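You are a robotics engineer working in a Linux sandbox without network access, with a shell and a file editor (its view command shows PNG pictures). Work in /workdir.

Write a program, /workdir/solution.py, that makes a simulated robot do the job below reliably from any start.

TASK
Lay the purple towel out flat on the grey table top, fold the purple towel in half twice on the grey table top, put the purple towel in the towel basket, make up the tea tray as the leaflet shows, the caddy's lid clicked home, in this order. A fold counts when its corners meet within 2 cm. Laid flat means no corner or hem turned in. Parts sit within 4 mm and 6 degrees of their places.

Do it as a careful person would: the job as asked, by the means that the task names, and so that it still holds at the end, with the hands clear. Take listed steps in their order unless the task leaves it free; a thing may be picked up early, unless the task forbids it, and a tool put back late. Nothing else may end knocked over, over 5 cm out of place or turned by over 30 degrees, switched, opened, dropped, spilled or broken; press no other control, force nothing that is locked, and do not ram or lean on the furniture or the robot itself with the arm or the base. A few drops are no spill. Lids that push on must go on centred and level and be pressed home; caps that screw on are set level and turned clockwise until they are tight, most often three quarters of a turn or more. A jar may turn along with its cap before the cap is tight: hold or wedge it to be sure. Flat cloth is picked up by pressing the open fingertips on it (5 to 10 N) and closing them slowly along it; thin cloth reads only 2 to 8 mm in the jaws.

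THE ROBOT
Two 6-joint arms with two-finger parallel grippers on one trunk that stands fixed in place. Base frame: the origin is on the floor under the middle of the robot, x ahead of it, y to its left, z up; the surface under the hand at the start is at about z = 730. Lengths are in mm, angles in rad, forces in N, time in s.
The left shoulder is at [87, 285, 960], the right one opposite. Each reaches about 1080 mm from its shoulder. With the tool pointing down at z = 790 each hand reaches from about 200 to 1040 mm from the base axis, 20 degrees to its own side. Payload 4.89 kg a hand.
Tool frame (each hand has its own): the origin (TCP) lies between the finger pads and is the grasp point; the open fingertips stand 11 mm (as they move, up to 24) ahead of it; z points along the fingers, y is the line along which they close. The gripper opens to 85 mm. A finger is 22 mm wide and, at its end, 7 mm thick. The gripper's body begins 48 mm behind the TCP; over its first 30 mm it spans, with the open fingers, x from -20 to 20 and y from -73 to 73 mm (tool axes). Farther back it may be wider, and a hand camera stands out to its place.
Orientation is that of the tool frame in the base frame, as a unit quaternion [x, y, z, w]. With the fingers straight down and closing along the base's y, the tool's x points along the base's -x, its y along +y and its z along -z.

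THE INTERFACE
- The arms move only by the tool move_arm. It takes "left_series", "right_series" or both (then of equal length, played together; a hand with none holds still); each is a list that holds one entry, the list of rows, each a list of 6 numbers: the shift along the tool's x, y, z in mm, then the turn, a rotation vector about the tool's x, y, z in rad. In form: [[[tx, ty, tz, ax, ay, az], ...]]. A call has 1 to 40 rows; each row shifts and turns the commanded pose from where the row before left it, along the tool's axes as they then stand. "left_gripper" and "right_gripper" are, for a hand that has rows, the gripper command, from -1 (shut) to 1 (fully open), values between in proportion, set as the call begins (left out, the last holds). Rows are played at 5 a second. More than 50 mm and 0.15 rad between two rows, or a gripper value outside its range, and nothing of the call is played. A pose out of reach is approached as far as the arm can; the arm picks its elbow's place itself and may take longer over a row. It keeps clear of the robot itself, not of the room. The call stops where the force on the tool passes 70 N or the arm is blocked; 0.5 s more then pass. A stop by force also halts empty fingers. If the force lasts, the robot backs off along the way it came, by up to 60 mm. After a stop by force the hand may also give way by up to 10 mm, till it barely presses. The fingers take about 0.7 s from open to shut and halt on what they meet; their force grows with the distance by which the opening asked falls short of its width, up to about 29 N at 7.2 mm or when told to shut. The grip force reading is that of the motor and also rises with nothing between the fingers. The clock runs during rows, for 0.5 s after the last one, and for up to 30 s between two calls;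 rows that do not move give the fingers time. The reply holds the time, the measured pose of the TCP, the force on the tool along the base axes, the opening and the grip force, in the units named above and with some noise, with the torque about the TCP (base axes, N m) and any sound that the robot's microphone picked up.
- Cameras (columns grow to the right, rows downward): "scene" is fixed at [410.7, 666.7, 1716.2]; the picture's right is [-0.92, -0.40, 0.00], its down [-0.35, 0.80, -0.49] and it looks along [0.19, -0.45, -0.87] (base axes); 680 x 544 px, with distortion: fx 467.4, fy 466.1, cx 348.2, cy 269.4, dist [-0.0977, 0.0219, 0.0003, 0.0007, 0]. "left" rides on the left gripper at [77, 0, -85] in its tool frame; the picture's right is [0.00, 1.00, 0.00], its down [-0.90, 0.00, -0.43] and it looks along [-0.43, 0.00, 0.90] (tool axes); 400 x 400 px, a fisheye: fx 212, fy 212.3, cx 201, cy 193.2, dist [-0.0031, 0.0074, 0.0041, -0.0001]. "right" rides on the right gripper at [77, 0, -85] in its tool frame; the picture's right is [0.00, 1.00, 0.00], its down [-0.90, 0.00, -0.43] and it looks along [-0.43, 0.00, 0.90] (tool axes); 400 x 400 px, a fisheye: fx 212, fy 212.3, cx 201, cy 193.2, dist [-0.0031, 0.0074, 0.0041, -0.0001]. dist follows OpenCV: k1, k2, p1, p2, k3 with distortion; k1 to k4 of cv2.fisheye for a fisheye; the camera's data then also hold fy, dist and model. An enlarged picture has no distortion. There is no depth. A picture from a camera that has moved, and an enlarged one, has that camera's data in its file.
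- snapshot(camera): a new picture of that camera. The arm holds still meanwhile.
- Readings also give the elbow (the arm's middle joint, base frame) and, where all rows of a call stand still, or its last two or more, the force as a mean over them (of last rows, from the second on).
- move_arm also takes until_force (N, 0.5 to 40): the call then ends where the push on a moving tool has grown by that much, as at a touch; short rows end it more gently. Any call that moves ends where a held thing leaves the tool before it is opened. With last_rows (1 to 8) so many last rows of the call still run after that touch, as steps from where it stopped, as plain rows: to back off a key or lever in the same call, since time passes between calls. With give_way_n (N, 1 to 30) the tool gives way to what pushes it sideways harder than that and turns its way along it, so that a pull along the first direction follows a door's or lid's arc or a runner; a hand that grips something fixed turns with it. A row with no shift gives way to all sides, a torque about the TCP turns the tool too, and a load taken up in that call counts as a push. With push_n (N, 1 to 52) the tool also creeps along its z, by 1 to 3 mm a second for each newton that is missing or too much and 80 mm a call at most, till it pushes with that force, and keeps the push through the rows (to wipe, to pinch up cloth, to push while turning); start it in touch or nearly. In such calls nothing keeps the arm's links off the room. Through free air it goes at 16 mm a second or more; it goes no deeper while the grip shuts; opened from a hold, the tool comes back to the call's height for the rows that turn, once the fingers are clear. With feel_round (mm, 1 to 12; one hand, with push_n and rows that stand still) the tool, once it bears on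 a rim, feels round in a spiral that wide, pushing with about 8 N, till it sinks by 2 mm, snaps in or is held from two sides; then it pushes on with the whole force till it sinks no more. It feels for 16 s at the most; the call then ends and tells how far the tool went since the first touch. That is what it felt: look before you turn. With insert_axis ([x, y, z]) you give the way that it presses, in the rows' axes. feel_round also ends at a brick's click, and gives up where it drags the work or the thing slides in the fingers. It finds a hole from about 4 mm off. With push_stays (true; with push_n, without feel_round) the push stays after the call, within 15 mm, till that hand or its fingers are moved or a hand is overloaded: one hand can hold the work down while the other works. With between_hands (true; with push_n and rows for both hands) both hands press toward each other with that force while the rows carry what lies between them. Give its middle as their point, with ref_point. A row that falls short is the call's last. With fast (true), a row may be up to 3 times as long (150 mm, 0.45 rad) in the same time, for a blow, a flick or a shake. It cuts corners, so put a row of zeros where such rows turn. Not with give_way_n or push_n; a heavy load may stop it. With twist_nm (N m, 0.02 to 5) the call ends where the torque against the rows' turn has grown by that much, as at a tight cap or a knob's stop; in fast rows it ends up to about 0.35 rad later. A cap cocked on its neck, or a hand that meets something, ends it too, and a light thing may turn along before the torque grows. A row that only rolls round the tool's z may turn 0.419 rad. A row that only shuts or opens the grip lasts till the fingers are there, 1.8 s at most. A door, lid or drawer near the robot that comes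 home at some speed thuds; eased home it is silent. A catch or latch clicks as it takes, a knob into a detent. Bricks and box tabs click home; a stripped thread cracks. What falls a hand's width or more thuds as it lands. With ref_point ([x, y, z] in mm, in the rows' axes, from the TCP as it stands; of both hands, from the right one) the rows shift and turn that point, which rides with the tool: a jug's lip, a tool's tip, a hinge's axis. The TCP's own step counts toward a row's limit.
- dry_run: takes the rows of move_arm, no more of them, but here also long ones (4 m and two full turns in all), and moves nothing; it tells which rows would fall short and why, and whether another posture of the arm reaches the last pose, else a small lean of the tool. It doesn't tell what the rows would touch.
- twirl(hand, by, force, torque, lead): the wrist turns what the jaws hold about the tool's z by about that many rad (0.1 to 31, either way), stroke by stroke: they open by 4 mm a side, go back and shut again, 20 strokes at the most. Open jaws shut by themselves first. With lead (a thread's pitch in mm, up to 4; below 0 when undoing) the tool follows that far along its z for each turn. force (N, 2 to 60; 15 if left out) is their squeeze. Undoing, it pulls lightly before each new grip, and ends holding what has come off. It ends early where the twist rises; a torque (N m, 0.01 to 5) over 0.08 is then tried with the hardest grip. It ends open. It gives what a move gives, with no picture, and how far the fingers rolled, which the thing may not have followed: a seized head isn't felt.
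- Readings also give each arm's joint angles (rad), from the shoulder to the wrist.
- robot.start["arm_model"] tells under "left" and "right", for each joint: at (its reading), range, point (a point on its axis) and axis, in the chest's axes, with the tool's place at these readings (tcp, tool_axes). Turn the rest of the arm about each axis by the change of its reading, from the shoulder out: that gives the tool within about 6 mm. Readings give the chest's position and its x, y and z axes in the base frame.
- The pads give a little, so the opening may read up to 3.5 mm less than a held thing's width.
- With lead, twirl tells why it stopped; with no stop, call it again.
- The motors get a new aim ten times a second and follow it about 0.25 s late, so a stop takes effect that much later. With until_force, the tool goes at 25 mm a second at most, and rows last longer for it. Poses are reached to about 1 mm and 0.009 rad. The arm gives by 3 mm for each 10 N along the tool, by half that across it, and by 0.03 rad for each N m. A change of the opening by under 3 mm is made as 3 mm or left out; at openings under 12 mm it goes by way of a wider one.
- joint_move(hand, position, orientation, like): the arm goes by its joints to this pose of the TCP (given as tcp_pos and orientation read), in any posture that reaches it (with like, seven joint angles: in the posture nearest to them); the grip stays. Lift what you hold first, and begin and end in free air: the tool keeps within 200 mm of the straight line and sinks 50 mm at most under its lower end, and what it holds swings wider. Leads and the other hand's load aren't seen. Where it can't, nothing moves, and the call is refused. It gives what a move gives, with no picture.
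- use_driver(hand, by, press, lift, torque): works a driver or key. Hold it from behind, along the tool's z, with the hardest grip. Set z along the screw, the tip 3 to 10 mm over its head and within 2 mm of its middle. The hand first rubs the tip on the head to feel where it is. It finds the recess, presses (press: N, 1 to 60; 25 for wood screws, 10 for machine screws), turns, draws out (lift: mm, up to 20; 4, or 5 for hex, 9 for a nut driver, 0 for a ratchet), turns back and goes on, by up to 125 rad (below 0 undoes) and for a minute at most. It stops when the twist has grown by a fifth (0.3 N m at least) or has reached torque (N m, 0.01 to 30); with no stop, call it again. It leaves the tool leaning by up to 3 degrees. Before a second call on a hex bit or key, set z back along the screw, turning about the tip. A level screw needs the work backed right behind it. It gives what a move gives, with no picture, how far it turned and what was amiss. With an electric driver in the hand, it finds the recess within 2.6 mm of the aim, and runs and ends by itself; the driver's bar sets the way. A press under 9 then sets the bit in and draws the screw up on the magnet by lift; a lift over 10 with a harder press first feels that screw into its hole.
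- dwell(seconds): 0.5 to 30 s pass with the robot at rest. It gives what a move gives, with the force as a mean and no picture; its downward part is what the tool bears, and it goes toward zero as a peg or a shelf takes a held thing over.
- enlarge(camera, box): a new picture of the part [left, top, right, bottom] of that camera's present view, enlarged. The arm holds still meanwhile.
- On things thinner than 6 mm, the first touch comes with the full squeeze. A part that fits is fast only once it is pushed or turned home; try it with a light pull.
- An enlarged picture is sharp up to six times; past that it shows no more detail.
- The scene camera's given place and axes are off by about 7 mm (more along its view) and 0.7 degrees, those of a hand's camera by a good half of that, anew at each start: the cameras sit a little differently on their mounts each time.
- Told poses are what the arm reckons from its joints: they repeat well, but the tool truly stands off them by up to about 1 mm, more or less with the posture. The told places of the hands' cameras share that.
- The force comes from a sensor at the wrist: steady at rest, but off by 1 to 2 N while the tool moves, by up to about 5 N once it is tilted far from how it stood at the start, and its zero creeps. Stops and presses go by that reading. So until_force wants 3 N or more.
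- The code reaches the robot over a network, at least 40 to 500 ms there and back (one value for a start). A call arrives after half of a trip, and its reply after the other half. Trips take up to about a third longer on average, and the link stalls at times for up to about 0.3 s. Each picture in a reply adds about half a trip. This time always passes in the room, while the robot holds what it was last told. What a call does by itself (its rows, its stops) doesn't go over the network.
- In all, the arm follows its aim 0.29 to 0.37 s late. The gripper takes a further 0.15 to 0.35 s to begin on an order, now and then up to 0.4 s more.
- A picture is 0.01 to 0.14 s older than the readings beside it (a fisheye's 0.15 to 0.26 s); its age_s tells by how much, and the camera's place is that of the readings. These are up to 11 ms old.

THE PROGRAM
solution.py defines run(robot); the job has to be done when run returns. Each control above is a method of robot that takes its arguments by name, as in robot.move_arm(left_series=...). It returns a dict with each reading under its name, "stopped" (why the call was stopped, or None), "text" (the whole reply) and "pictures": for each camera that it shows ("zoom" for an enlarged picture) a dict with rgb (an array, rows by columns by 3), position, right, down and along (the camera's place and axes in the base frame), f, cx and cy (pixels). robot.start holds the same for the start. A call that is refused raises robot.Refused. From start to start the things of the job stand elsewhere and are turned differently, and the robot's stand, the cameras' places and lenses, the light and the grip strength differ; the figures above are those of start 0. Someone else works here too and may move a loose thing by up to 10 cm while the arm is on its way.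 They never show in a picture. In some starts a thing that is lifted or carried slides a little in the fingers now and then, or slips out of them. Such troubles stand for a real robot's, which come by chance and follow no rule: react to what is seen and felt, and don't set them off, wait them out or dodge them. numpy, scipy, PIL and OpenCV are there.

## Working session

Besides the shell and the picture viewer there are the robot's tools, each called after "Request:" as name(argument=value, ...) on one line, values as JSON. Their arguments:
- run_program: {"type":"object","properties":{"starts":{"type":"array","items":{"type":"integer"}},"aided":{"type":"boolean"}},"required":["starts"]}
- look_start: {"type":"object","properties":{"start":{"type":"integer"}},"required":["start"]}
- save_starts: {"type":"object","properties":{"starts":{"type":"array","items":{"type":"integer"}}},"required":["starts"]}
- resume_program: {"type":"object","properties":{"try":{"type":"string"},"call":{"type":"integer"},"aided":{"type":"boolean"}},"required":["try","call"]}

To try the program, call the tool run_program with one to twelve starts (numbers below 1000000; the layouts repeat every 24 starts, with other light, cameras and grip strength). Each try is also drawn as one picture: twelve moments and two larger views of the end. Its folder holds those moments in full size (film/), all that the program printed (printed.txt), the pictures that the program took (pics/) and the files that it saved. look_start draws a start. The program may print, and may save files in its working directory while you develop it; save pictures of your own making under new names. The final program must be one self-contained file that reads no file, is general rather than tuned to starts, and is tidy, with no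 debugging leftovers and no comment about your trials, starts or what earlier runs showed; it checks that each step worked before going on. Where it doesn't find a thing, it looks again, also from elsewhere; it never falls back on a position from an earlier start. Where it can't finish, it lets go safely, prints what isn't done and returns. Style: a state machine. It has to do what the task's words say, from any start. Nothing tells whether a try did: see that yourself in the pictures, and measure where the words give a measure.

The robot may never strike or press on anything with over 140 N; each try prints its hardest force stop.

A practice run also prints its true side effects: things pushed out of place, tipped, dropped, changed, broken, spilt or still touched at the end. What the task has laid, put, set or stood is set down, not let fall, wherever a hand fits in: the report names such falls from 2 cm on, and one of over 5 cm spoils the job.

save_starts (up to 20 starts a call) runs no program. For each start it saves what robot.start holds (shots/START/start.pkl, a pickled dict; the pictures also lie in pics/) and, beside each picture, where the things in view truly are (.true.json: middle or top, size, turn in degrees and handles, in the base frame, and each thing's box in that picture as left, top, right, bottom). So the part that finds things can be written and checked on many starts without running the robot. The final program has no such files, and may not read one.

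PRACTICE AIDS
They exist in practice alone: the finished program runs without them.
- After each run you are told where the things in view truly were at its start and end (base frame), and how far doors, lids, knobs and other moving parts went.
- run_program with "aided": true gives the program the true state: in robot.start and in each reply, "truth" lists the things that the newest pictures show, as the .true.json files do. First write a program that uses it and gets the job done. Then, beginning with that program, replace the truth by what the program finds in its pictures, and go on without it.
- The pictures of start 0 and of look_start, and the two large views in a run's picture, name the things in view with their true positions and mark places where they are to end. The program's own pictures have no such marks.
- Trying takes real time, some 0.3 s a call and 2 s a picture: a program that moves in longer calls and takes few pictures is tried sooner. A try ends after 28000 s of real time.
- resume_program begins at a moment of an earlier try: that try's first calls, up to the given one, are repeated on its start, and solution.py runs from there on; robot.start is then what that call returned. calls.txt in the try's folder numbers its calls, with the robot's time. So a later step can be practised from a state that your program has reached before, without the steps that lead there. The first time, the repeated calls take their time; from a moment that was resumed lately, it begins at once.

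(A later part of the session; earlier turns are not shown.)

View /workdir/tmp/m0.png

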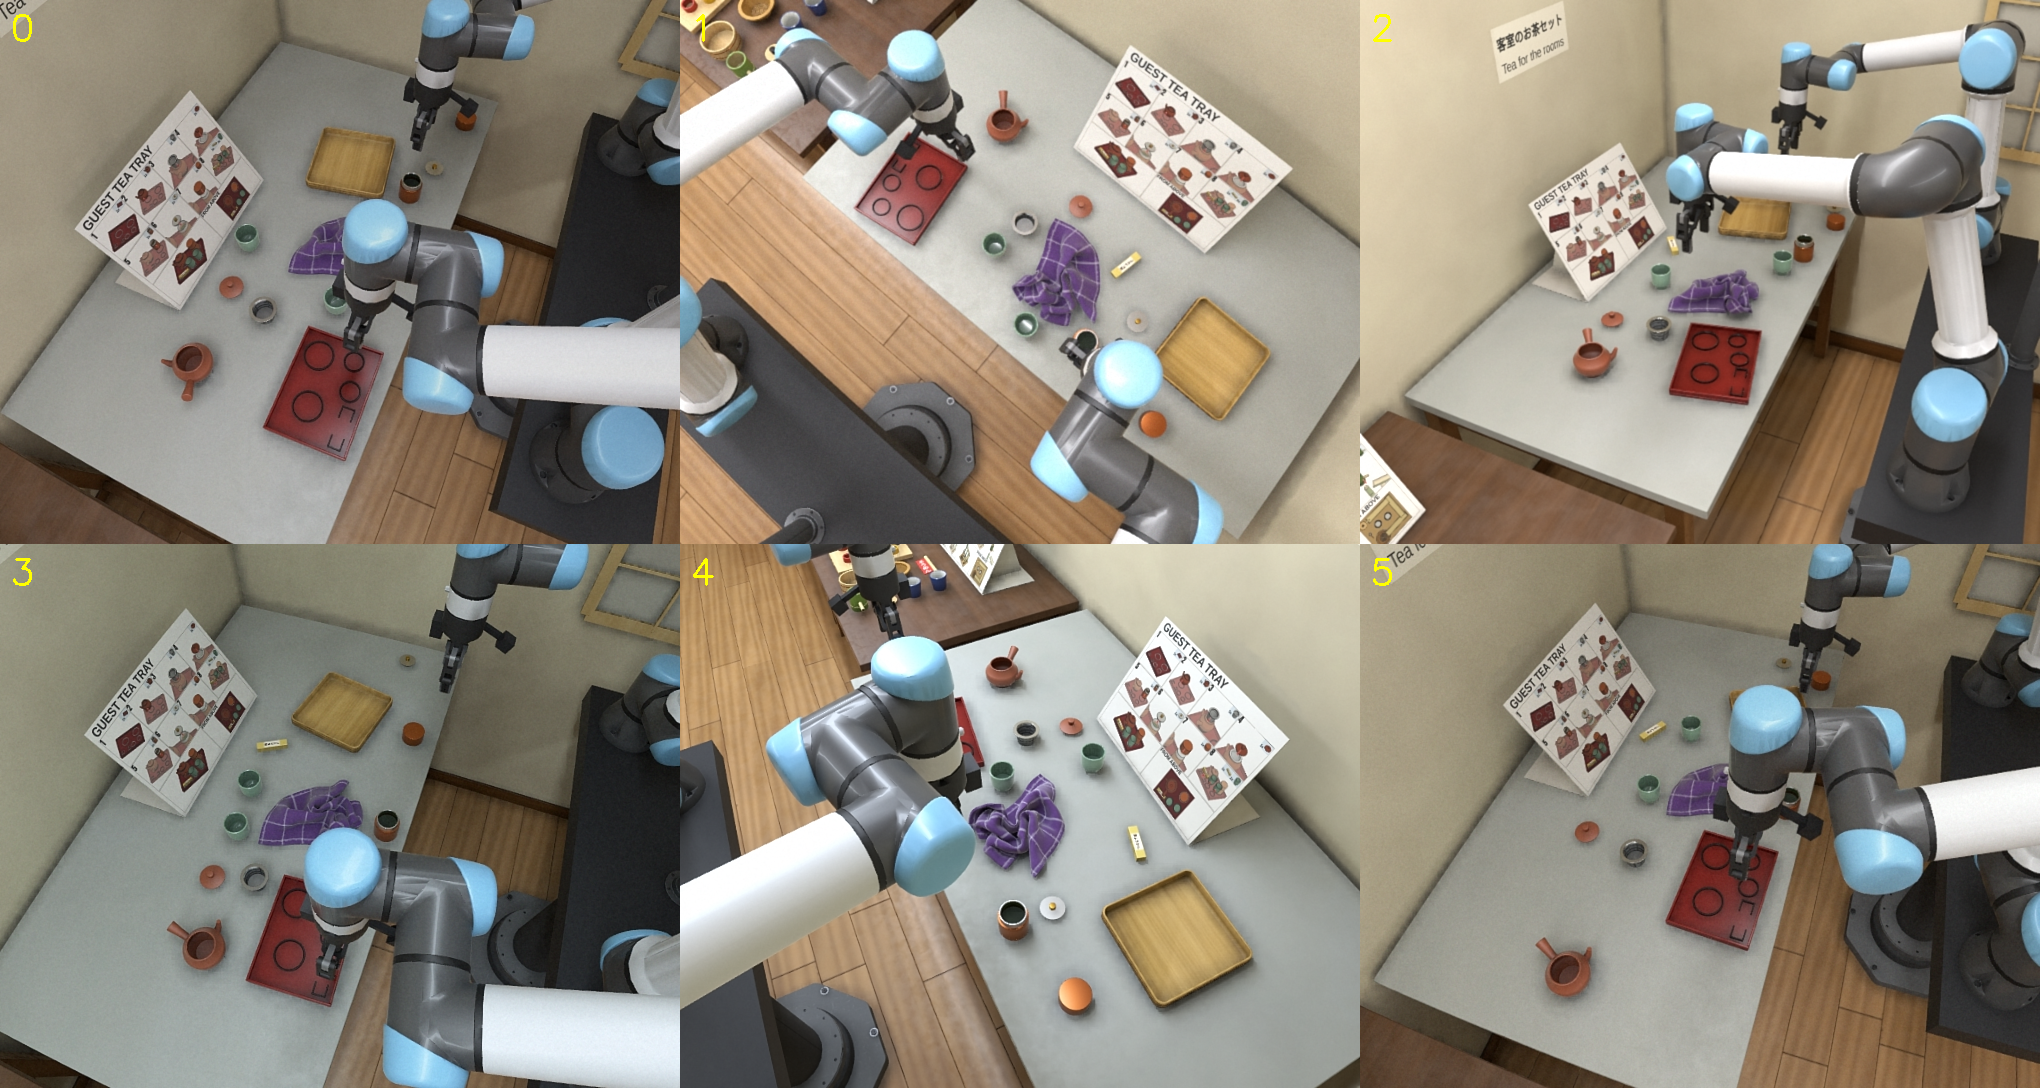

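View /workdir/tmp/m6.png

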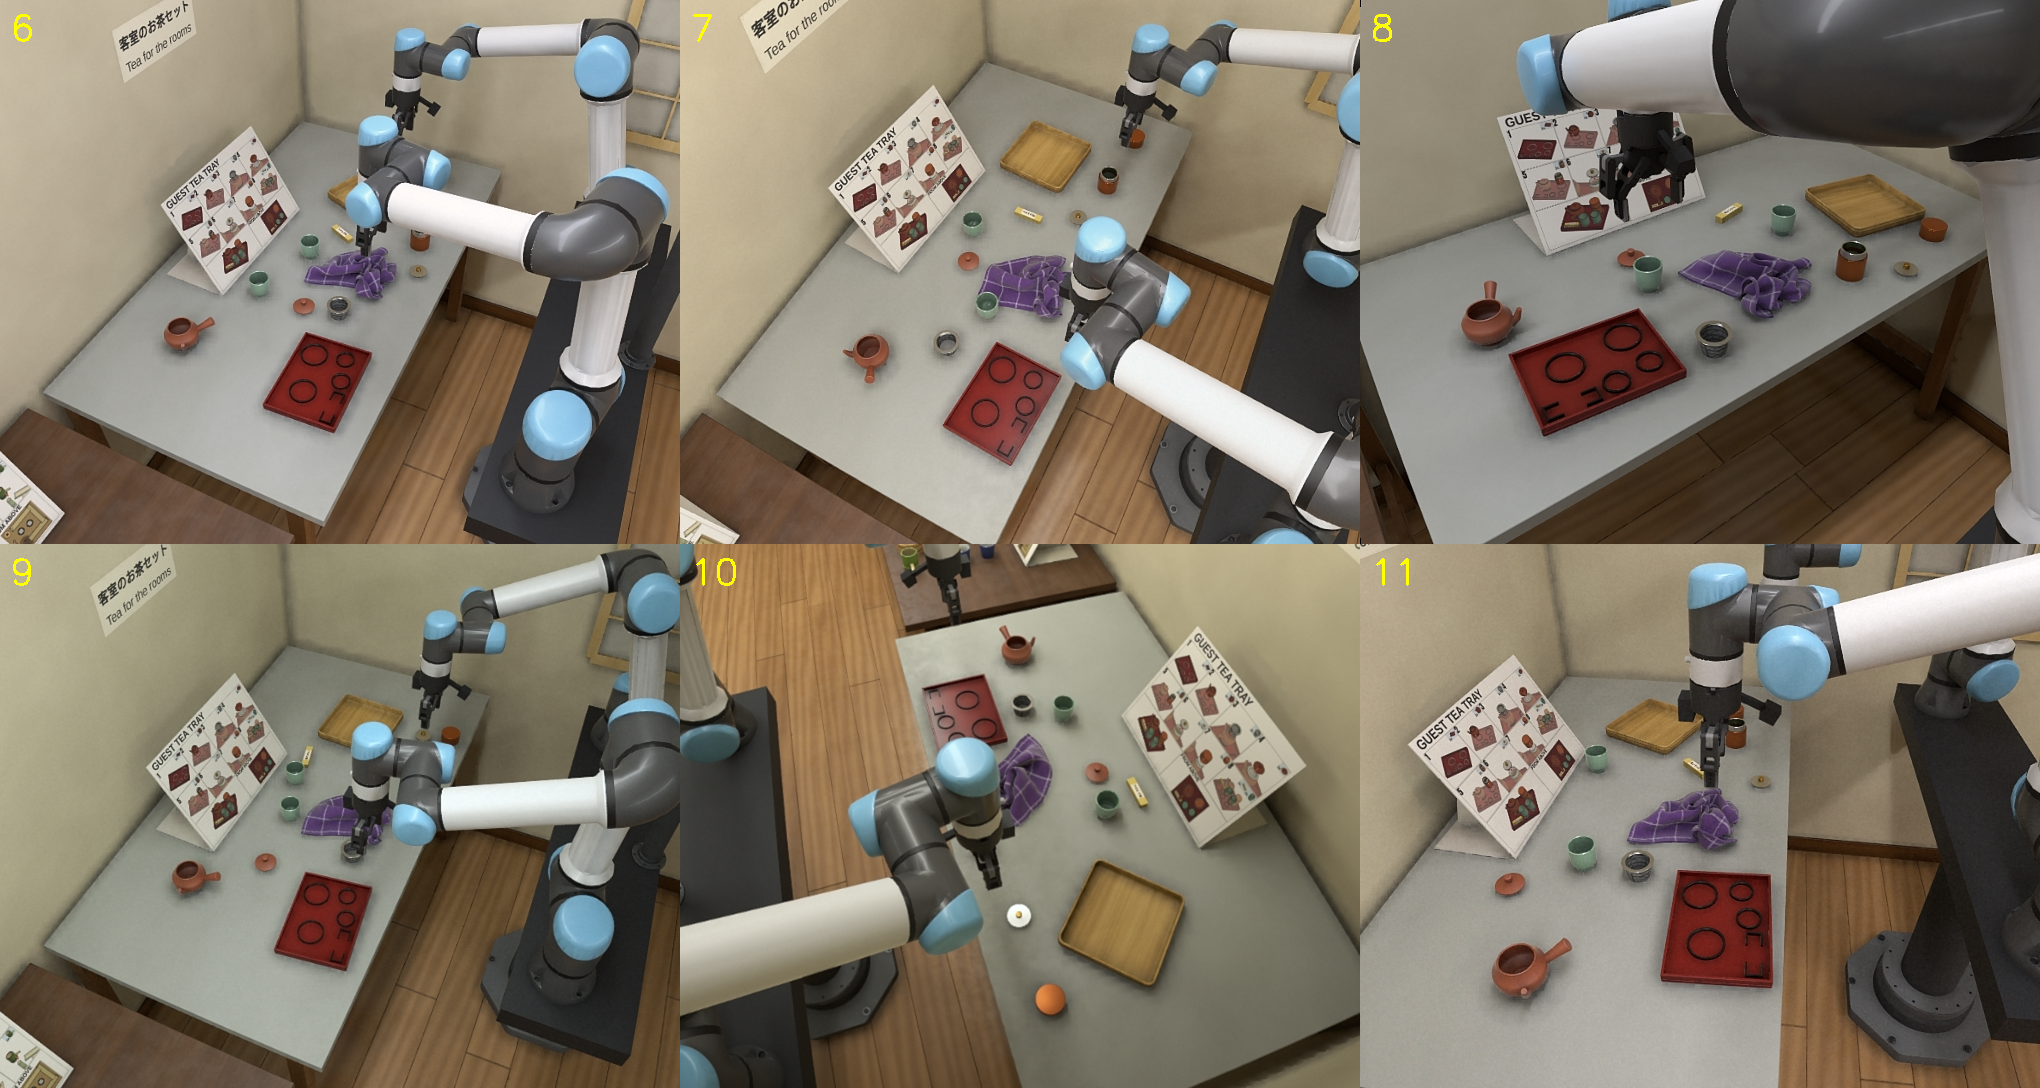

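```bash
cd /workdir; python3 - <<'E'
import json,pickle,numpy as np
names=set()
for s in range(28):
    T={}
    for c in ['scene','left','right']:
        t=json.load(open(f'/workdir/shots/{s}/pics/000_{c}.true.json'))['things']
        for x in t:
            T[(x['name'],tuple(x.get('centre',x.get('top',[0]))))]=x
            names.add(x['name'])
    tw=[x for x in T.values() if x['name']=='purple towel'][0]
    oc=np.array(tw['own_corners']); c=np.array(tw['centre'])
    tb=[x for x in T.values() if x['name']=='grey table top']
    print(s,tw['centre'],tw['top_z'],(oc-c)[:,:2].astype(int).tolist(),oc[:,2].astype(int).tolist(),tw['lies_open'], tb[0]['top'] if tb else None)
    if s>=18: print('   ','; '.join(f"{x['name'][-9:]} {[int(v) for v in x.get('centre',x.get('top'))[:2]]} {x.get('yaw','')}" for x in T.values() if x['name']!='chaki basket'))
print(names)
E
```

```text
0 [640.0, 118.0, 750.0] 791.0 [[-93, 37], [-46, -64], [-23, -125], [111, 116]] [733, 733, 737, 737] 0.33 [808.0, 120.0, 730.0]
1 [680.0, -80.0, 749.0] 788.0 [[-92, 46], [-47, -59], [-22, -122], [121, 110]] [733, 733, 738, 738] 0.34 [858.0, -80.0, 730.0]
2 [653.0, -30.0, 751.0] 791.0 [[-95, 37], [-43, -67], [-17, -125], [110, 116]] [736, 733, 738, 739] 0.31 [808.0, -80.0, 730.0]
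3 [730.0, 70.0, 749.0] 788.0 [[-92, 46], [-47, -59], [-22, -122], [121, 110]] [733, 733, 738, 738] 0.34 [908.0, 70.0, 730.0]
4 [727.0, 30.0, 750.0] 786.0 [[-99, 45], [-49, -62], [-23, -124], [110, 116]] [738, 733, 738, 739] 0.31 [908.0, 20.0, 730.0]
5 [680.0, 120.0, 749.0] 788.0 [[-92, 46], [-47, -59], [-22, -122], [121, 110]] [733, 733, 738, 738] 0.34 [858.0, 120.0, 730.0]
6 [655.0, -44.0, 750.0] 786.0 [[-90, 55], [-59, -58], [-35, -116], [129, 94]] [733, 733, 737, 738] 0.31 [808.0, -30.0, 730.0]
7 [725.0, -16.0, 751.0] 792.0 [[-95, 45], [-49, -62], [-33, -116], [122, 101]] [735, 733, 733, 738] 0.35 [908.0, -80.0, 730.0]
8 [730.0, 20.0, 749.0] 788.0 [[-92, 46], [-47, -59], [-22, -122], [121, 110]] [733, 733, 738, 738] 0.34 [908.0, 20.0, 730.0]
9 [680.0, 120.0, 749.0] 788.0 [[-92, 46], [-47, -59], [-22, -122], [121, 110]] [733, 733, 738, 738] 0.34 None
10 [700.0, 85.0, 750.0] 791.0 [[-103, 27], [-41, -68], [-14, -120], [96, 131]] [735, 733, 733, 739] 0.34 [908.0, 20.0, 730.0]
11 [677.0, 103.0, 750.0] 787.0 [[-94, 54], [-49, -58], [-39, -108], [136, 86]] [736, 733, 734, 740] 0.3 [858.0, 70.0, 730.0]
12 [625.0, 20.0, 750.0] 791.0 [[-101, 24], [-32, -73], [7, -129], [84, 136]] [734, 733, 737, 739] 0.34 [858.0, -30.0, 730.0]
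13 [667.0, 43.0, 750.0] 787.0 [[-96, 52], [-45, -65], [-26, -117], [119, 108]] [733, 733, 735, 739] 0.33 [858.0, -30.0, 730.0]
14 [680.0, 20.0, 749.0] 788.0 [[-92, 46], [-47, -59], [-22, -122], [121, 110]] [733, 733, 738, 738] 0.34 [858.0, 20.0, 730.0]
15 [630.0, -30.0, 749.0] 788.0 [[-92, 46], [-47, -59], [-22, -122], [121, 110]] [733, 733, 738, 738] 0.34 [808.0, -30.0, 730.0]
16 [730.0, 70.0, 749.0] 788.0 [[-92, 46], [-47, -59], [-22, -122], [121, 110]] [733, 733, 738, 738] 0.34 [908.0, 70.0, 730.0]
17 [683.0, 85.0, 750.0] 791.0 [[-92, 45], [-46, -61], [-26, -125], [118, 111]] [734, 733, 735, 737] 0.35 [858.0, 70.0, 730.0]
18 [635.0, 7.0, 750.0] 788.0 [[-93, 47], [-55, -68], [-24, -119], [118, 104]] [733, 733, 737, 738] 0.3 [808.0, -30.0, 730.0]
    ple towel [635, 7] ; table top [808, -30] -90.0;  tea tray [561, 337] -92.0; ay teapot [841, 436] -118.0;  strainer [736, 225] 24.0; eapot lid [932, 240] -100.0; per caddy [610, -447] -4.0; caddy lid [611, -555] 28.0; ladon cup [852, 114] -69.0; ladon cup [878, -118] 14.0; ped sweet [858, 15] 174.0; caddy lid [526, -185] 109.0; el basket [807, -325] 110.0; leaflet [1054, -63] -90.0
19 [734.0, 128.0, 750.0] 792.0 [[-101, 29], [-38, -69], [4, -131], [97, 129]] [733, 733, 733, 738] 0.37 [908.0, 70.0, 730.0]
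    ple towel [734, 128] ; table top [908, 70] -90.0;  tea tray [684, 488] 86.0; ay teapot [968, 476] -114.0;  strainer [859, 313] -28.0; eapot lid [956, 302] -11.0; per caddy [555, -107] 114.0; caddy lid [660, -81] -42.0; ladon cup [918, -48] 13.0; ladon cup [910, 158] -70.0; ped sweet [826, -54] 38.0; caddy lid [602, -312] 128.0; el basket [807, -300] -64.0
20 [667.0, 140.0, 750.0] 790.0 [[-96, 38], [-39, -63], [-26, -118], [108, 121]] [734, 733, 737, 738] 0.33 [858.0, 70.0, 730.0]
    ple towel [667, 140] ; table top [858, 70] -90.0;  tea tray [599, 419] -97.0; ay teapot [865, 537] 54.0;  strainer [905, 348] 17.0; eapot lid [946, 204] -127.0; per caddy [534, 32] -106.0; caddy lid [539, -306] -121.0; ladon cup [996, 338] 179.0; ladon cup [850, -119] 93.0; ped sweet [856, 108] -73.0; caddy lid [650, -465] 102.0; el basket [754, -297] -87.0
21 [676.0, 28.0, 748.0] 782.0 [[-83, 41], [-57, -50], [-47, -105], [130, 85]] [733, 733, 735, 737] 0.35 [858.0, 20.0, 730.0]
    ple towel [676, 28] ; table top [858, 20] -90.0;  tea tray [683, 387] 84.0; ay teapot [873, 443] 14.0;  strainer [930, 99] 135.0; eapot lid [830, 187] -67.0; per caddy [546, 11] 92.0; caddy lid [575, -184] -60.0; ladon cup [921, -136] -60.0; ladon cup [607, 136] 16.0; ped sweet [702, -166] -95.0; caddy lid [635, -451] 146.0; el basket [829, -357] 19.0
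22 [736.0, 167.0, 750.0] 790.0 [[-89, 55], [-50, -56], [-39, -118], [132, 86]] [734, 733, 736, 738] 0.35 [908.0, 120.0, 730.0]
    ple towel [736, 167] ; table top [908, 120] -90.0;  tea tray [645, 475] 104.0; ay teapot [936, 499] 110.0;  strainer [957, 371] -105.0; eapot lid [920, 169] -36.0; per caddy [616, -86] 8.0; caddy lid [723, -84] 85.0; ladon cup [958, 74] -173.0; ladon cup [800, 273] -50.0; ped sweet [885, -45] -7.0; caddy lid [650, -249] -122.0
23 [730.0, 120.0, 749.0] 788.0 [[-92, 46], [-47, -59], [-22, -122], [121, 110]] [733, 733, 738, 738] 0.34 [908.0, 120.0, 730.0]
    ple towel [730, 120] ; table top [908, 120] -90.0;  tea tray [663, 445] -90.0; ay teapot [936, 548] 32.0;  strainer [706, 258] 107.0; eapot lid [901, 372] -30.0; per caddy [599, -279] 121.0; caddy lid [660, -73] 6.0; ladon cup [979, 119] 75.0; ladon cup [896, 17] 102.0; ped sweet [890, 174] 95.0; caddy lid [642, -162] -13.0; el basket [855, -184] 98.0
24 [640.0, 118.0, 750.0] 791.0 [[-93, 37], [-46, -64], [-23, -125], [111, 116]] [733, 733, 737, 737] 0.33 [808.0, 120.0, 730.0]
    ple towel [640, 118] ; table top [808, 120] -90.0;  tea tray [549, 460] -88.0; ay teapot [832, 549] -153.0;  strainer [750, 355] 81.0; eapot lid [857, 325] 142.0; per caddy [562, -104] 134.0; caddy lid [529, -214] -130.0; ladon cup [875, 202] 117.0; ladon cup [608, 270] -65.0; ped sweet [497, 12] -25.0; caddy lid [499, -420] -76.0; el basket [744, -138] -80.0
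25 [680.0, -80.0, 749.0] 788.0 [[-92, 46], [-47, -59], [-22, -122], [121, 110]] [733, 733, 738, 738] 0.34 [858.0, -80.0, 730.0]
    ple towel [680, -80] ; table top [858, -80] -90.0;  tea tray [635, 355] -172.0; ay teapot [926, 285] 130.0;  strainer [738, 75] -173.0; eapot lid [863, 0] 35.0; per caddy [607, -211] 167.0; caddy lid [725, -278] -132.0; ladon cup [649, 92] -55.0; ladon cup [551, -82] 67.0; ped sweet [816, -175] -12.0; caddy lid [561, -444] -115.0; el basket [764, -460] -91.0
26 [653.0, -30.0, 751.0] 791.0 [[-95, 37], [-43, -67], [-17, -125], [110, 116]] [736, 733, 738, 739] 0.31 [808.0, -80.0, 730.0]
    ple towel [653, -30] ; table top [808, -80] -90.0;  tea tray [568, 216] -77.0; ay teapot [835, 325] 38.0;  strainer [742, 176] -90.0; eapot lid [878, 175] -175.0; per caddy [514, -300] 29.0; caddy lid [501, -606] 164.0; ladon cup [830, -12] -121.0; ladon cup [548, -204] 43.0; ped sweet [886, -197] 127.0; caddy lid [471, -508] -155.0; el basket [713, -440] -77.0
27 [730.0, 70.0, 749.0] 788.0 [[-92, 46], [-47, -59], [-22, -122], [121, 110]] [733, 733, 738, 738] 0.34 [908.0, 70.0, 730.0]
    ple towel [730, 70] ; table top [908, 70] -90.0;  tea tray [662, 348] -86.0; ay teapot [867, 432] 80.0;  strainer [815, 268] -4.0; eapot lid [914, 292] 158.0; per caddy [580, 45] -122.0; caddy lid [687, -526] -52.0; ladon cup [928, 49] 124.0; ladon cup [905, 168] -113.0; ped sweet [936, -92] -151.0; caddy lid [595, -249] 26.0; el basket [800, -264] -101.0
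{'purple towel', 'wrapped sweet', 'towel basket', 'chaki basket', 'clay teapot lid', 'clay teapot', 'outer caddy lid', 'celadon cup', 'lacquer tea tray', 'tea strainer', 'inner caddy lid', 'leaflet', 'copper caddy', 'grey table top'}
```

```bash
cd /workdir; cat > solution.py <<'E'
import numpy as np, time, cv2
from scipy.spatial.transform import Rotation as Rot

DOWN = np.array([[-1.,0,0],[0,1,0],[0,0,-1]])
def Rz(a): return Rot.from_rotvec([0,0,a]).as_matrix()
def Ry(a): return Rot.from_rotvec([0,a,0]).as_matrix()

def run(robot):
    st = robot.start
    print(dir(robot))
    pose = {h:(np.array(st[h+'_tcp_pos']), Rot.from_quat(st[h+'_orientation']).as_matrix()) for h in ('left','right')}
    def go(h,p,R,**kw):
        p0,R0=pose[h]; p=np.array(p,float)
        rv=Rot.from_matrix(R0.T@R).as_rotvec()
        n=int(max(1,np.ceil(np.linalg.norm(p-p0)/45),np.ceil(np.linalg.norm(rv)/0.14)))
        rows=[]
        for i in range(n):
            Ri=R0@Rot.from_rotvec(rv*i/n).as_matrix()
            rows.append(list(Ri.T@(p-p0)/n)+list(rv/n))
        t=time.time()
        r=robot.move_arm(**{h+'_series':[rows]},**kw)
        print('go',time.time()-t,p,r['text'],list(r['pictures']), list(r))
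        pose[h]=(p,R)
        return r
    go('left',[500,450,1000],DOWN)
    r=go('right',[800,90,1000],Ry(-0.6)@DOWN)
    t=time.time(); r=robot.snapshot(camera='right'); print(time.time()-t, r['text'])
    for box in ([50,50,350,350],[60,100,200,240],[200,100,340,240],[130,100,270,240]):
        t=time.time(); r=robot.enlarge(camera='right',box=box); print(time.time()-t, r['text'], {k:(v if k!='rgb' else v.shape) for k,v in r['pictures']['zoom'].items()})
    go('right',[550,-200,1000],DOWN)
    for box in ([70,80,270,320],[160,170,270,280],[110,200,220,310]):
        t=time.time(); r=robot.enlarge(camera='scene',box=box); print(time.time()-t, r['text'], {k:(v if k!='rgb' else v.shape) for k,v in r['pictures']['zoom'].items()})
E
```

```text
(no output)
```

Request:
run_program(starts=[0], aided=true)

```text
start 0: the program ran to its end; ended at 8 s after 11 calls; force stops 0; side effects: none; picture: runs/003_start0/film.png
truly, at the start (base frame, mm): purple towel middle [640.0, 118.0, 750.0], its own corners [[547.0, 155.0, 733.0], [594.0, 54.0, 733.0], [617.0, -7.0, 737.0], [751.0, 234.0, 737.0]], 33% lying open; grey table top top [808.0, 120.0, 730.0], turned -90.0 degrees; chaki basket top [744.0, -138.0, 734.0], turned -80.0 degrees; lacquer tea tray middle [549.0, 460.0, 740.0], turned -88.0 degrees; clay teapot middle [832.0, 549.0, 762.0], turned -153.0 degrees; tea strainer middle [750.0, 355.0, 749.0], turned 81.0 degrees; clay teapot lid middle [857.0, 325.0, 744.0], turned 142.0 degrees; copper caddy middle [562.0, -104.0, 762.0], turned 134.0 degrees; inner caddy lid middle [529.0, -214.0, 739.0], turned -130.0 degrees; celadon cup middle [875.0, 202.0, 758.0], turned 117.0 degrees; celadon cup middle [608.0, 270.0, 758.0],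 turned -65.0 degrees; wrapped sweet middle [497.0, 12.0, 738.0], turned -25.0 degrees; outer caddy lid middle [499.0, -420.0, 745.0], turned -76.0 degrees; towel basket middle [744.0, -138.0, 744.0], turned -80.0 degrees
truly, at the end (base frame, mm): purple towel middle [640.0, 118.0, 750.0], its own corners [[547.0, 155.0, 733.0], [594.0, 54.0, 733.0], [617.0, -7.0, 737.0], [751.0, 234.0, 737.0]], 33% lying open; grey table top top [808.0, 120.0, 730.0], turned -90.0 degrees; chaki basket top [744.0, -138.0, 734.0], turned -80.0 degrees; lacquer tea tray middle [549.0, 460.0, 740.0], turned -88.0 degrees; clay teapot middle [832.0, 549.0, 762.0], turned -153.0 degrees; tea strainer middle [750.0, 355.0, 749.0], turned 81.0 degrees; clay teapot lid middle [857.0, 325.0, 744.0], turned 142.0 degrees; copper caddy middle [562.0, -104.0, 762.0], turned 134.0 degrees; inner caddy lid middle [529.0, -214.0, 739.0], turned -130.0 degrees; celadon cup middle [875.0, 202.0, 758.0], turned 117.0 degrees; celadon cup middle [608.0, 270.0, 758.0], turned -65.0 degrees; wrapped sweet middle [497.0, 12.0, 738.0], turned -25.0 degrees; outer caddy lid middle [499.0, -420.0, 745.0], turned -76.0 degrees; towel basket middle [744.0, -138.0, 744.0], turned -80.0 degrees
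its own {'position': array([ 688.4,   90.6, 1025.7]), 'right': array([0.0032, 1.    , 0.0013]), 'down': array([ 0.5002, -0.0028,  0.8659]), 'along': array([ 0.8659, -0.0021, -0.5002]), 'f': 543.5, 'cx': 202.7, 'cy': 269.5, 'age_s': 0.237, 'rgb': (400, 400, 3)}
go 1.334831714630127 [ 550. -200. 1000.] clock: 7.2
left_tcp_pos: [499.4, 449.6, 999.8]
left_orientation: [0.001, 1.0, 0.0, -0.001]
left_contact_force: [0.0, 0.4, -0.6]
left_moment: [-0.07, 0.0, -0.01]
left_grip_width: 85.2
left_grip_force: 0.1
left_joint angles: [-0.377, -0.108, 0.0, 2.046, 1.936, 1.571, -0.377]
left_elbow: [19.9, 396.9, 1383.0]
right_tcp_pos: [549.7, -199.4, 999.8]
right_orientation: [0.0, 1.0, 0.004, 0.002]
right_contact_force: [0.2, 0.1, -0.3]
right_moment: [-0.02, 0.04, 0.0]
right_grip_width: 85.2
right_grip_force: 0.0
right_joint angles: [0.168, 0.124, 0.0, 1.813, 1.943, 1.564, 0.168]
right_elbow: [110.8, -404.0, 1381.9]
right joints allow a turn about the tool's z of: [2.793, -3.142]
chest position: [0.0, 0.1, 960.1]
chest axes: [[1.0, -0.0001, -0.0001], [0.0001, 1.0, 0.0001], [0.0001, -0.0001, 1.0]] [] ['stopped', 'text', 'clock', 'left_tcp_pos', 'left_orientation', 'left_contact_force', 'left_moment', 'left_grip_width', 'left_grip_force', 'left_joint angles', 'left_elbow', 'right_tcp_pos', 'right_orientation', 'right_contact_force', 'right_moment', 'right_grip_width', 'right_grip_force', 'right_joint angles', 'right_elbow', "right joints allow a turn about the tool's z of", 'chest position', 'chest axes', 'truth', 'pictures']
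1.0778703689575195 2.16 times; it has an f, cx and cy of its own {'position': array([ 410.7,  666.7, 1716.2]), 'right': array([-0.9176, -0.3976,  0.    ]), 'down': array([-0.3474,  0.8018, -0.4861]), 'along': array([ 0.1933, -0.4461, -0.8739]), 'f': 1008.9, 'cx': 741.0, 'cy': 431.6, 'age_s': 0.075, 'rgb': (545, 680, 3)}
0.7463159561157227 4.84 times; it has an f, cx and cy of its own {'position': array([ 410.7,  666.7, 1716.2]), 'right': array([-0.9176, -0.3976,  0.    ]), 'down': array([-0.3474,  0.8018, -0.4861]), 'along': array([ 0.1933, -0.4461, -0.8739]), 'f': 2264.4, 'cx': 995.7, 'cy': 493.1, 'age_s': 0.094, 'rgb': (545, 680, 3)}
0.6910088062286377 4.81 times; it has an f, cx and cy of its own {'position': array([ 410.7,  666.7, 1716.2]), 'right': array([-0.9176, -0.3976,  0.    ]), 'down': array([-0.3474,  0.8018, -0.4861]), 'along': array([ 0.1933, -0.4461, -0.8739]), 'f': 2246.5, 'cx': 1239.7, 'cy': 344.5, 'age_s': 0.056, 'rgb': (545, 680, 3)}
```

```bash
cd /workdir; ls -R runs; cat runs/003_start0/printed.txt | cut -c1-400| head -90; cat runs/003_start0/calls.txt
```

```text
runs:
003_start0

runs/003_start0:
calls.txt
film
film.png
pics
printed.txt
solution.py

runs/003_start0/film:
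00_0s.png
01_0s.png
02_0s.png
03_7s.png
04_7s.png
05_7s.png
06_7s.png
07_7s.png
08_7s.png
09_8s.png
10_8s.png
11_8s.png

runs/003_start0/pics:
000_left.json
000_left.png
000_right.json
000_right.png
000_scene.json
000_scene.png
003_right.json
003_right.png
004_zoom.json
004_zoom.png
005_zoom.json
005_zoom.png
006_zoom.json
006_zoom.png
007_zoom.json
007_zoom.png
010_zoom.json
010_zoom.png
011_zoom.json
011_zoom.png
012_zoom.json
012_zoom.png
['Refused', '__class__', '__delattr__', '__dict__', '__dir__', '__doc__', '__eq__', '__firstlineno__', '__format__', '__ge__', '__getattr__', '__getattribute__', '__getstate__', '__gt__', '__hash__', '__init__', '__init_subclass__', '__le__', '__lt__', '__module__', '__ne__', '__new__', '__reduce__', '__reduce_ex__', '__repr__', '__setattr__', '__sizeof__', '__static_attributes__', '__str__', '__s
go 0.6446247100830078 [ 500.  450. 1000.] clock: 1.2
left_tcp_pos: [499.6, 450.2, 1000.2]
left_orientation: [0.001, 1.0, -0.002, 0.0]
left_contact_force: [-0.1, 0.2, 0.1]
left_moment: [-0.03, -0.02, -0.01]
left_grip_width: 85.2
left_grip_force: 0.0
left_joint angles: [-0.379, -0.11, 0.0, 2.046, 1.936, 1.567, -0.38]
left_elbow: [19.1, 396.0, 1381.9]
right_tcp_pos: [552.3, -96.0, 974.0]
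right_orientation: [0.0, 1.0, 0.0, 0.0]
right_contact_force: [0.2, -0.5, 0.2]
right_moment: [0.07, 0.03, 0.0]
right_grip_width: 85.2
right_grip_force: 0.1
right_joint angles: [0.353, 0.271, 0.0, 1.703, 1.974, 1.571, 0.353]
right_elbow: [163.9, -374.1, 1370.0]
left joints allow a turn about the tool's z of: [2.618, -3.316]
chest position: [0.0, 0.2, 960.1]
chest axes: [[1.0, 0.0, 0.0], [0.0, 1.0, 0.0], [0.0, 0.0, 1.0]] [] ['stopped', 'text', 'clock', 'left_tcp_pos', 'left_orientation', 'left_contact_force', 'left_moment', 'left_grip_width', 'left_grip_force', 'left_joint angles', 'left_elbow', 'right_tcp_pos', 'right_orientation', 'right_contact_force', 'right_moment', 'right_grip_width', 'right_grip_force', 'right_joint angles', 'right_elbow', "lef
go 1.1414599418640137 [ 800.   90. 1000.] clock: 3.4
left_tcp_pos: [499.5, 449.7, 1000.1]
left_orientation: [0.001, 1.0, 0.0, -0.001]
left_contact_force: [-0.1, 0.3, -0.1]
left_moment: [-0.06, -0.03, 0.0]
left_grip_width: 85.2
left_grip_force: 0.0
left_joint angles: [-0.375, -0.108, 0.0, 2.046, 1.936, 1.571, -0.377]
left_elbow: [19.9, 396.9, 1383.0]
right_tcp_pos: [799.5, 90.5, 1000.7]
right_orientation: [0.001, 0.955, -0.002, 0.295]
right_contact_force: [-0.3, 0.0, -1.7]
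right_moment: [-0.01, -0.19, -0.01]
right_grip_width: 85.2
right_grip_force: 0.1
right_joint angles: [0.532, 0.829, 0.0, 0.991, 2.349, 1.866, 0.456]
right_elbow: [326.1, -254.9, 1247.1]
right joints allow a turn about the tool's z of: [2.618, -3.491]
chest position: [-0.1, 0.2, 960.1]
chest axes: [[1.0, 0.0001, 0.0001], [-0.0001, 1.0, 0.0], [-0.0001, 0.0, 1.0]] [] ['stopped', 'text', 'clock', 'left_tcp_pos', 'left_orientation', 'left_contact_force', 'left_moment', 'left_grip_width', 'left_grip_force', 'left_joint angles', 'left_elbow', 'right_tcp_pos', 'right_orientation', 'right_contact_force', 'right_moment', 'right_grip_width', 'right_grip_force', 'right_joint angles', 'righ
0.7646863460540771 taken
0.5909719467163086 0.85 times; it has an f, cx and cy of its own {'position': array([ 688.3,   90.7, 1025.8]), 'right': array([0.0034, 1.    , 0.0012]), 'down': array([ 0.5007, -0.0027,  0.8656]), 'along': array([ 0.8656, -0.0024, -0.5007]), 'f': 180.1, 'cx': 201.8, 'cy': 186.2, 'age_s': 0.254, 'rgb': (400, 400, 3)}
0.4909243583679199 2.23 times; it has an f, cx and cy of its own {'position': array([ 688.3,   90.6, 1025.8]), 'right': array([0.0034, 1.    , 0.0014]), 'down': array([ 0.5005, -0.0029,  0.8657]), 'along': array([ 0.8657, -0.0022, -0.5005]), 'f': 472.7, 'cx': 402.1, 'cy': 269.9, 'age_s': 0.23, 'rgb': (400, 400, 3)}
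0.5000929832458496 2.25 times; it has an f, cx and cy of its own {'position': array([ 688.4,   90.6, 1025.7]), 'right': array([0.0032, 1.    , 0.0013]), 'down': array([ 0.5002, -0.0028,  0.8659]), 'along': array([ 0.8659, -0.002 , -0.5002]), 'f': 476.5, 'cx': 2.1, 'cy': 270.0, 'age_s': 0.255, 'rgb': (400, 400, 3)}
0.515512228012085 2.56 times; it has an f, cx and cy of its own {'position': array([ 688.4,   90.6, 1025.7]), 'right': array([0.0032, 1.    , 0.0013]), 'down': array([ 0.5002, -0.0028,  0.8659]), 'along': array([ 0.8659, -0.0021, -0.5002]), 'f': 543.5, 'cx': 202.7, 'cy': 269.5, 'age_s': 0.237, 'rgb': (400, 400, 3)}
go 1.334831714630127 [ 550. -200. 1000.] clock: 7.2
left_tcp_pos: [499.4, 449.6, 999.8]
left_orientation: [0.001, 1.0, 0.0, -0.001]
left_contact_force: [0.0, 0.4, -0.6]
left_moment: [-0.07, 0.0, -0.01]
left_grip_width: 85.2
left_grip_force: 0.1
left_joint angles: [-0.377, -0.108, 0.0, 2.046, 1.936, 1.571, -0.377]
left_elbow: [19.9, 396.9, 1383.0]
right_tcp_pos: [549.7, -199.4, 999.8]
right_orientation: [0.0, 1.0, 0.004, 0.002]
right_contact_force: [0.2, 0.1, -0.3]
right_moment: [-0.02, 0.04, 0.0]
right_grip_width: 85.2
right_grip_force: 0.0
right_joint angles: [0.168, 0.124, 0.0, 1.813, 1.943, 1.564, 0.168]
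right_elbow: [110.8, -404.0, 1381.9]
right joints allow a turn about the tool's z of: [2.793, -3.142]
chest position: [0.0, 0.1, 960.1]
chest axes: [[1.0, -0.0001, -0.0001], [0.0001, 1.0, 0.0001], [0.0001, -0.0001, 1.0]] [] ['stopped', 'text', 'clock', 'left_tcp_pos', 'left_orientation', 'left_contact_force', 'left_moment', 'left_grip_width', 'left_grip_force', 'left_joint angles', 'left_elbow', 'right_tcp_pos', 'right_orientation', 'right_contact_force', 'right_moment', 'right_grip_width', 'right_grip_force', 'right_joint angles'
1.0778703689575195 2.16 times; it has an f, cx and cy of its own {'position': array([ 410.7,  666.7, 1716.2]), 'right': array([-0.9176, -0.3976,  0.    ]), 'down': array([-0.3474,  0.8018, -0.4861]), 'along': array([ 0.1933, -0.4461, -0.8739]), 'f': 1008.9, 'cx': 741.0, 'cy': 431.6, 'age_s': 0.075, 'rgb': (545, 680, 3)}
0.7463159561157227 4.84 times; it has an f, cx and cy of its own {'position': array([ 410.7,  666.7, 1716.2]), 'right': array([-0.9176, -0.3976,  0.    ]), 'down': array([-0.3474,  0.8018, -0.4861]), 'along': array([ 0.1933, -0.4461, -0.8739]), 'f': 2264.4, 'cx': 995.7, 'cy': 493.1, 'age_s': 0.094, 'rgb': (545, 680, 3)}
0.6910088062286377 4.81 times; it has an f, cx and cy of its own {'position': array([ 410.7,  666.7, 1716.2]), 'right': array([-0.9176, -0.3976,  0.    ]), 'down': array([-0.3474,  0.8018, -0.4861]), 'along': array([ 0.1933, -0.4461, -0.8739]), 'f': 2246.5, 'cx': 1239.7, 'cy': 344.5, 'age_s': 0.056, 'rgb': (545, 680, 3)}
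1 1.2 s move_arm
2 3.4 s move_arm
3 3.5 s snapshot
4 3.8 s enlarge
5 4.0 s enlarge
6 4.3 s enlarge
7 4.5 s enlarge
8 7.2 s move_arm
9 7.3 s enlarge
10 7.6 s enlarge
11 7.8 s enlarge
```

View /workdir/runs/003_start0/film.png

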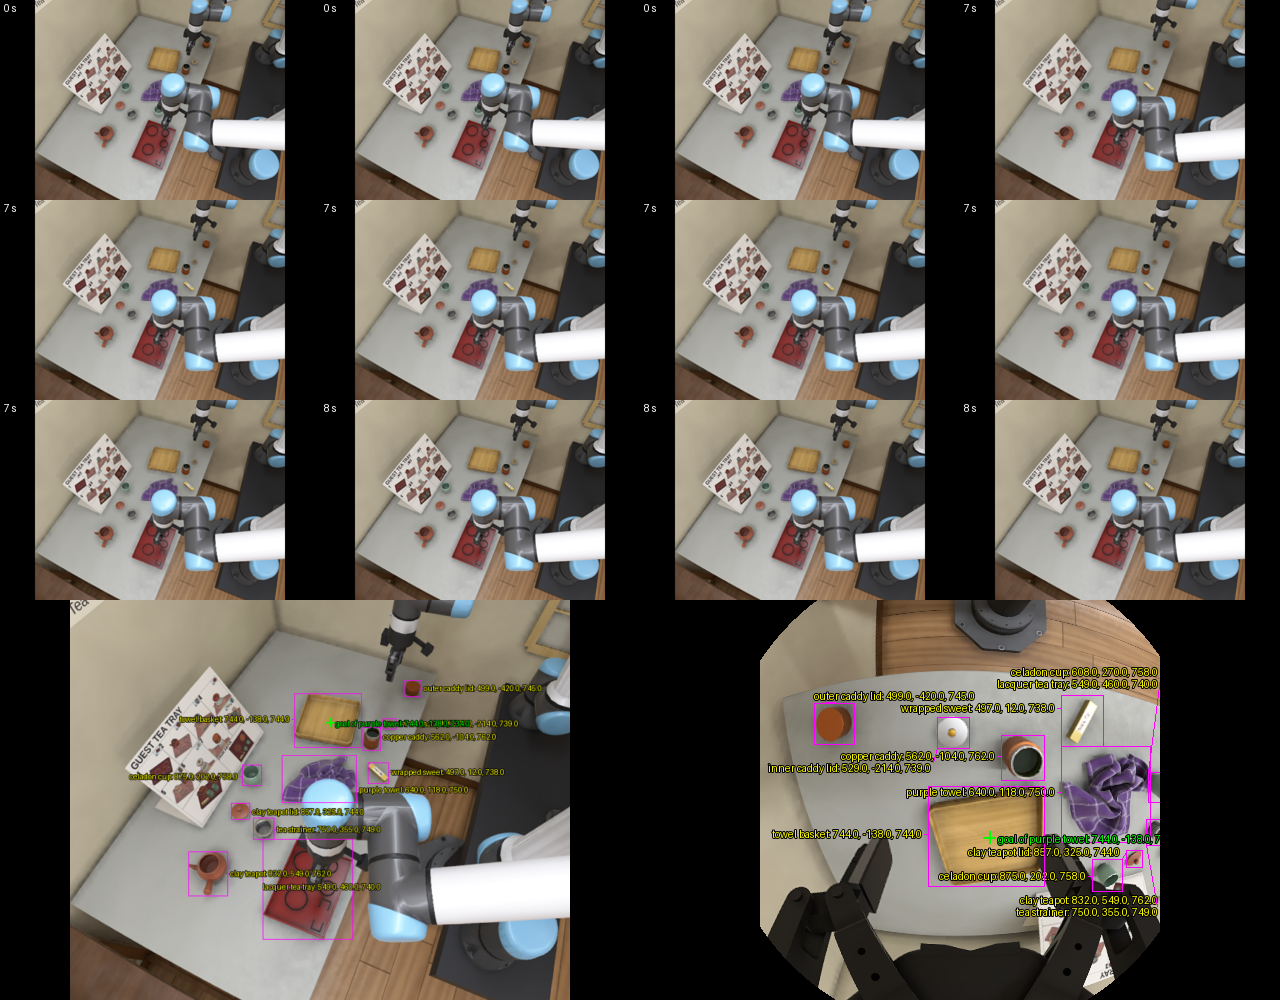

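```bash
cd /workdir; cat > tmp/tile.py <<'E'
import sys,cv2,numpy as np
# usage: tile.py out cols scale files...
out,cols,sc=sys.argv[1],int(sys.argv[2]),float(sys.argv[3])
ims=[]
for f in sys.argv[4:]:
    im=cv2.imread(f); im=cv2.resize(im,None,fx=sc,fy=sc,interpolation=cv2.INTER_AREA if sc<1 else cv2.INTER_CUBIC)
    cv2.putText(im,f.split('/')[-1][:-4],(4,14),0,0.5,(0,255,255),1); ims.append(im)
H=max(i.shape[0] for i in ims);W=max(i.shape[1] for i in ims)
rows=(len(ims)+cols-1)//cols
m=np.zeros((rows*H,cols*W,3),np.uint8)
for k,i in enumerate(ims): m[k//cols*H:k//cols*H+i.shape[0],k%cols*W:k%cols*W+i.shape[1]]=i
cv2.imwrite(out,m)
E
P=runs/003_start0/pics; python3 tmp/tile.py tmp/a.png 3 1 $P/003_right.png $P/005_zoom.png $P/006_zoom.png $P/010_zoom.png $P/011_zoom.png $P/012_zoom.png
```

```text
(no output)
```

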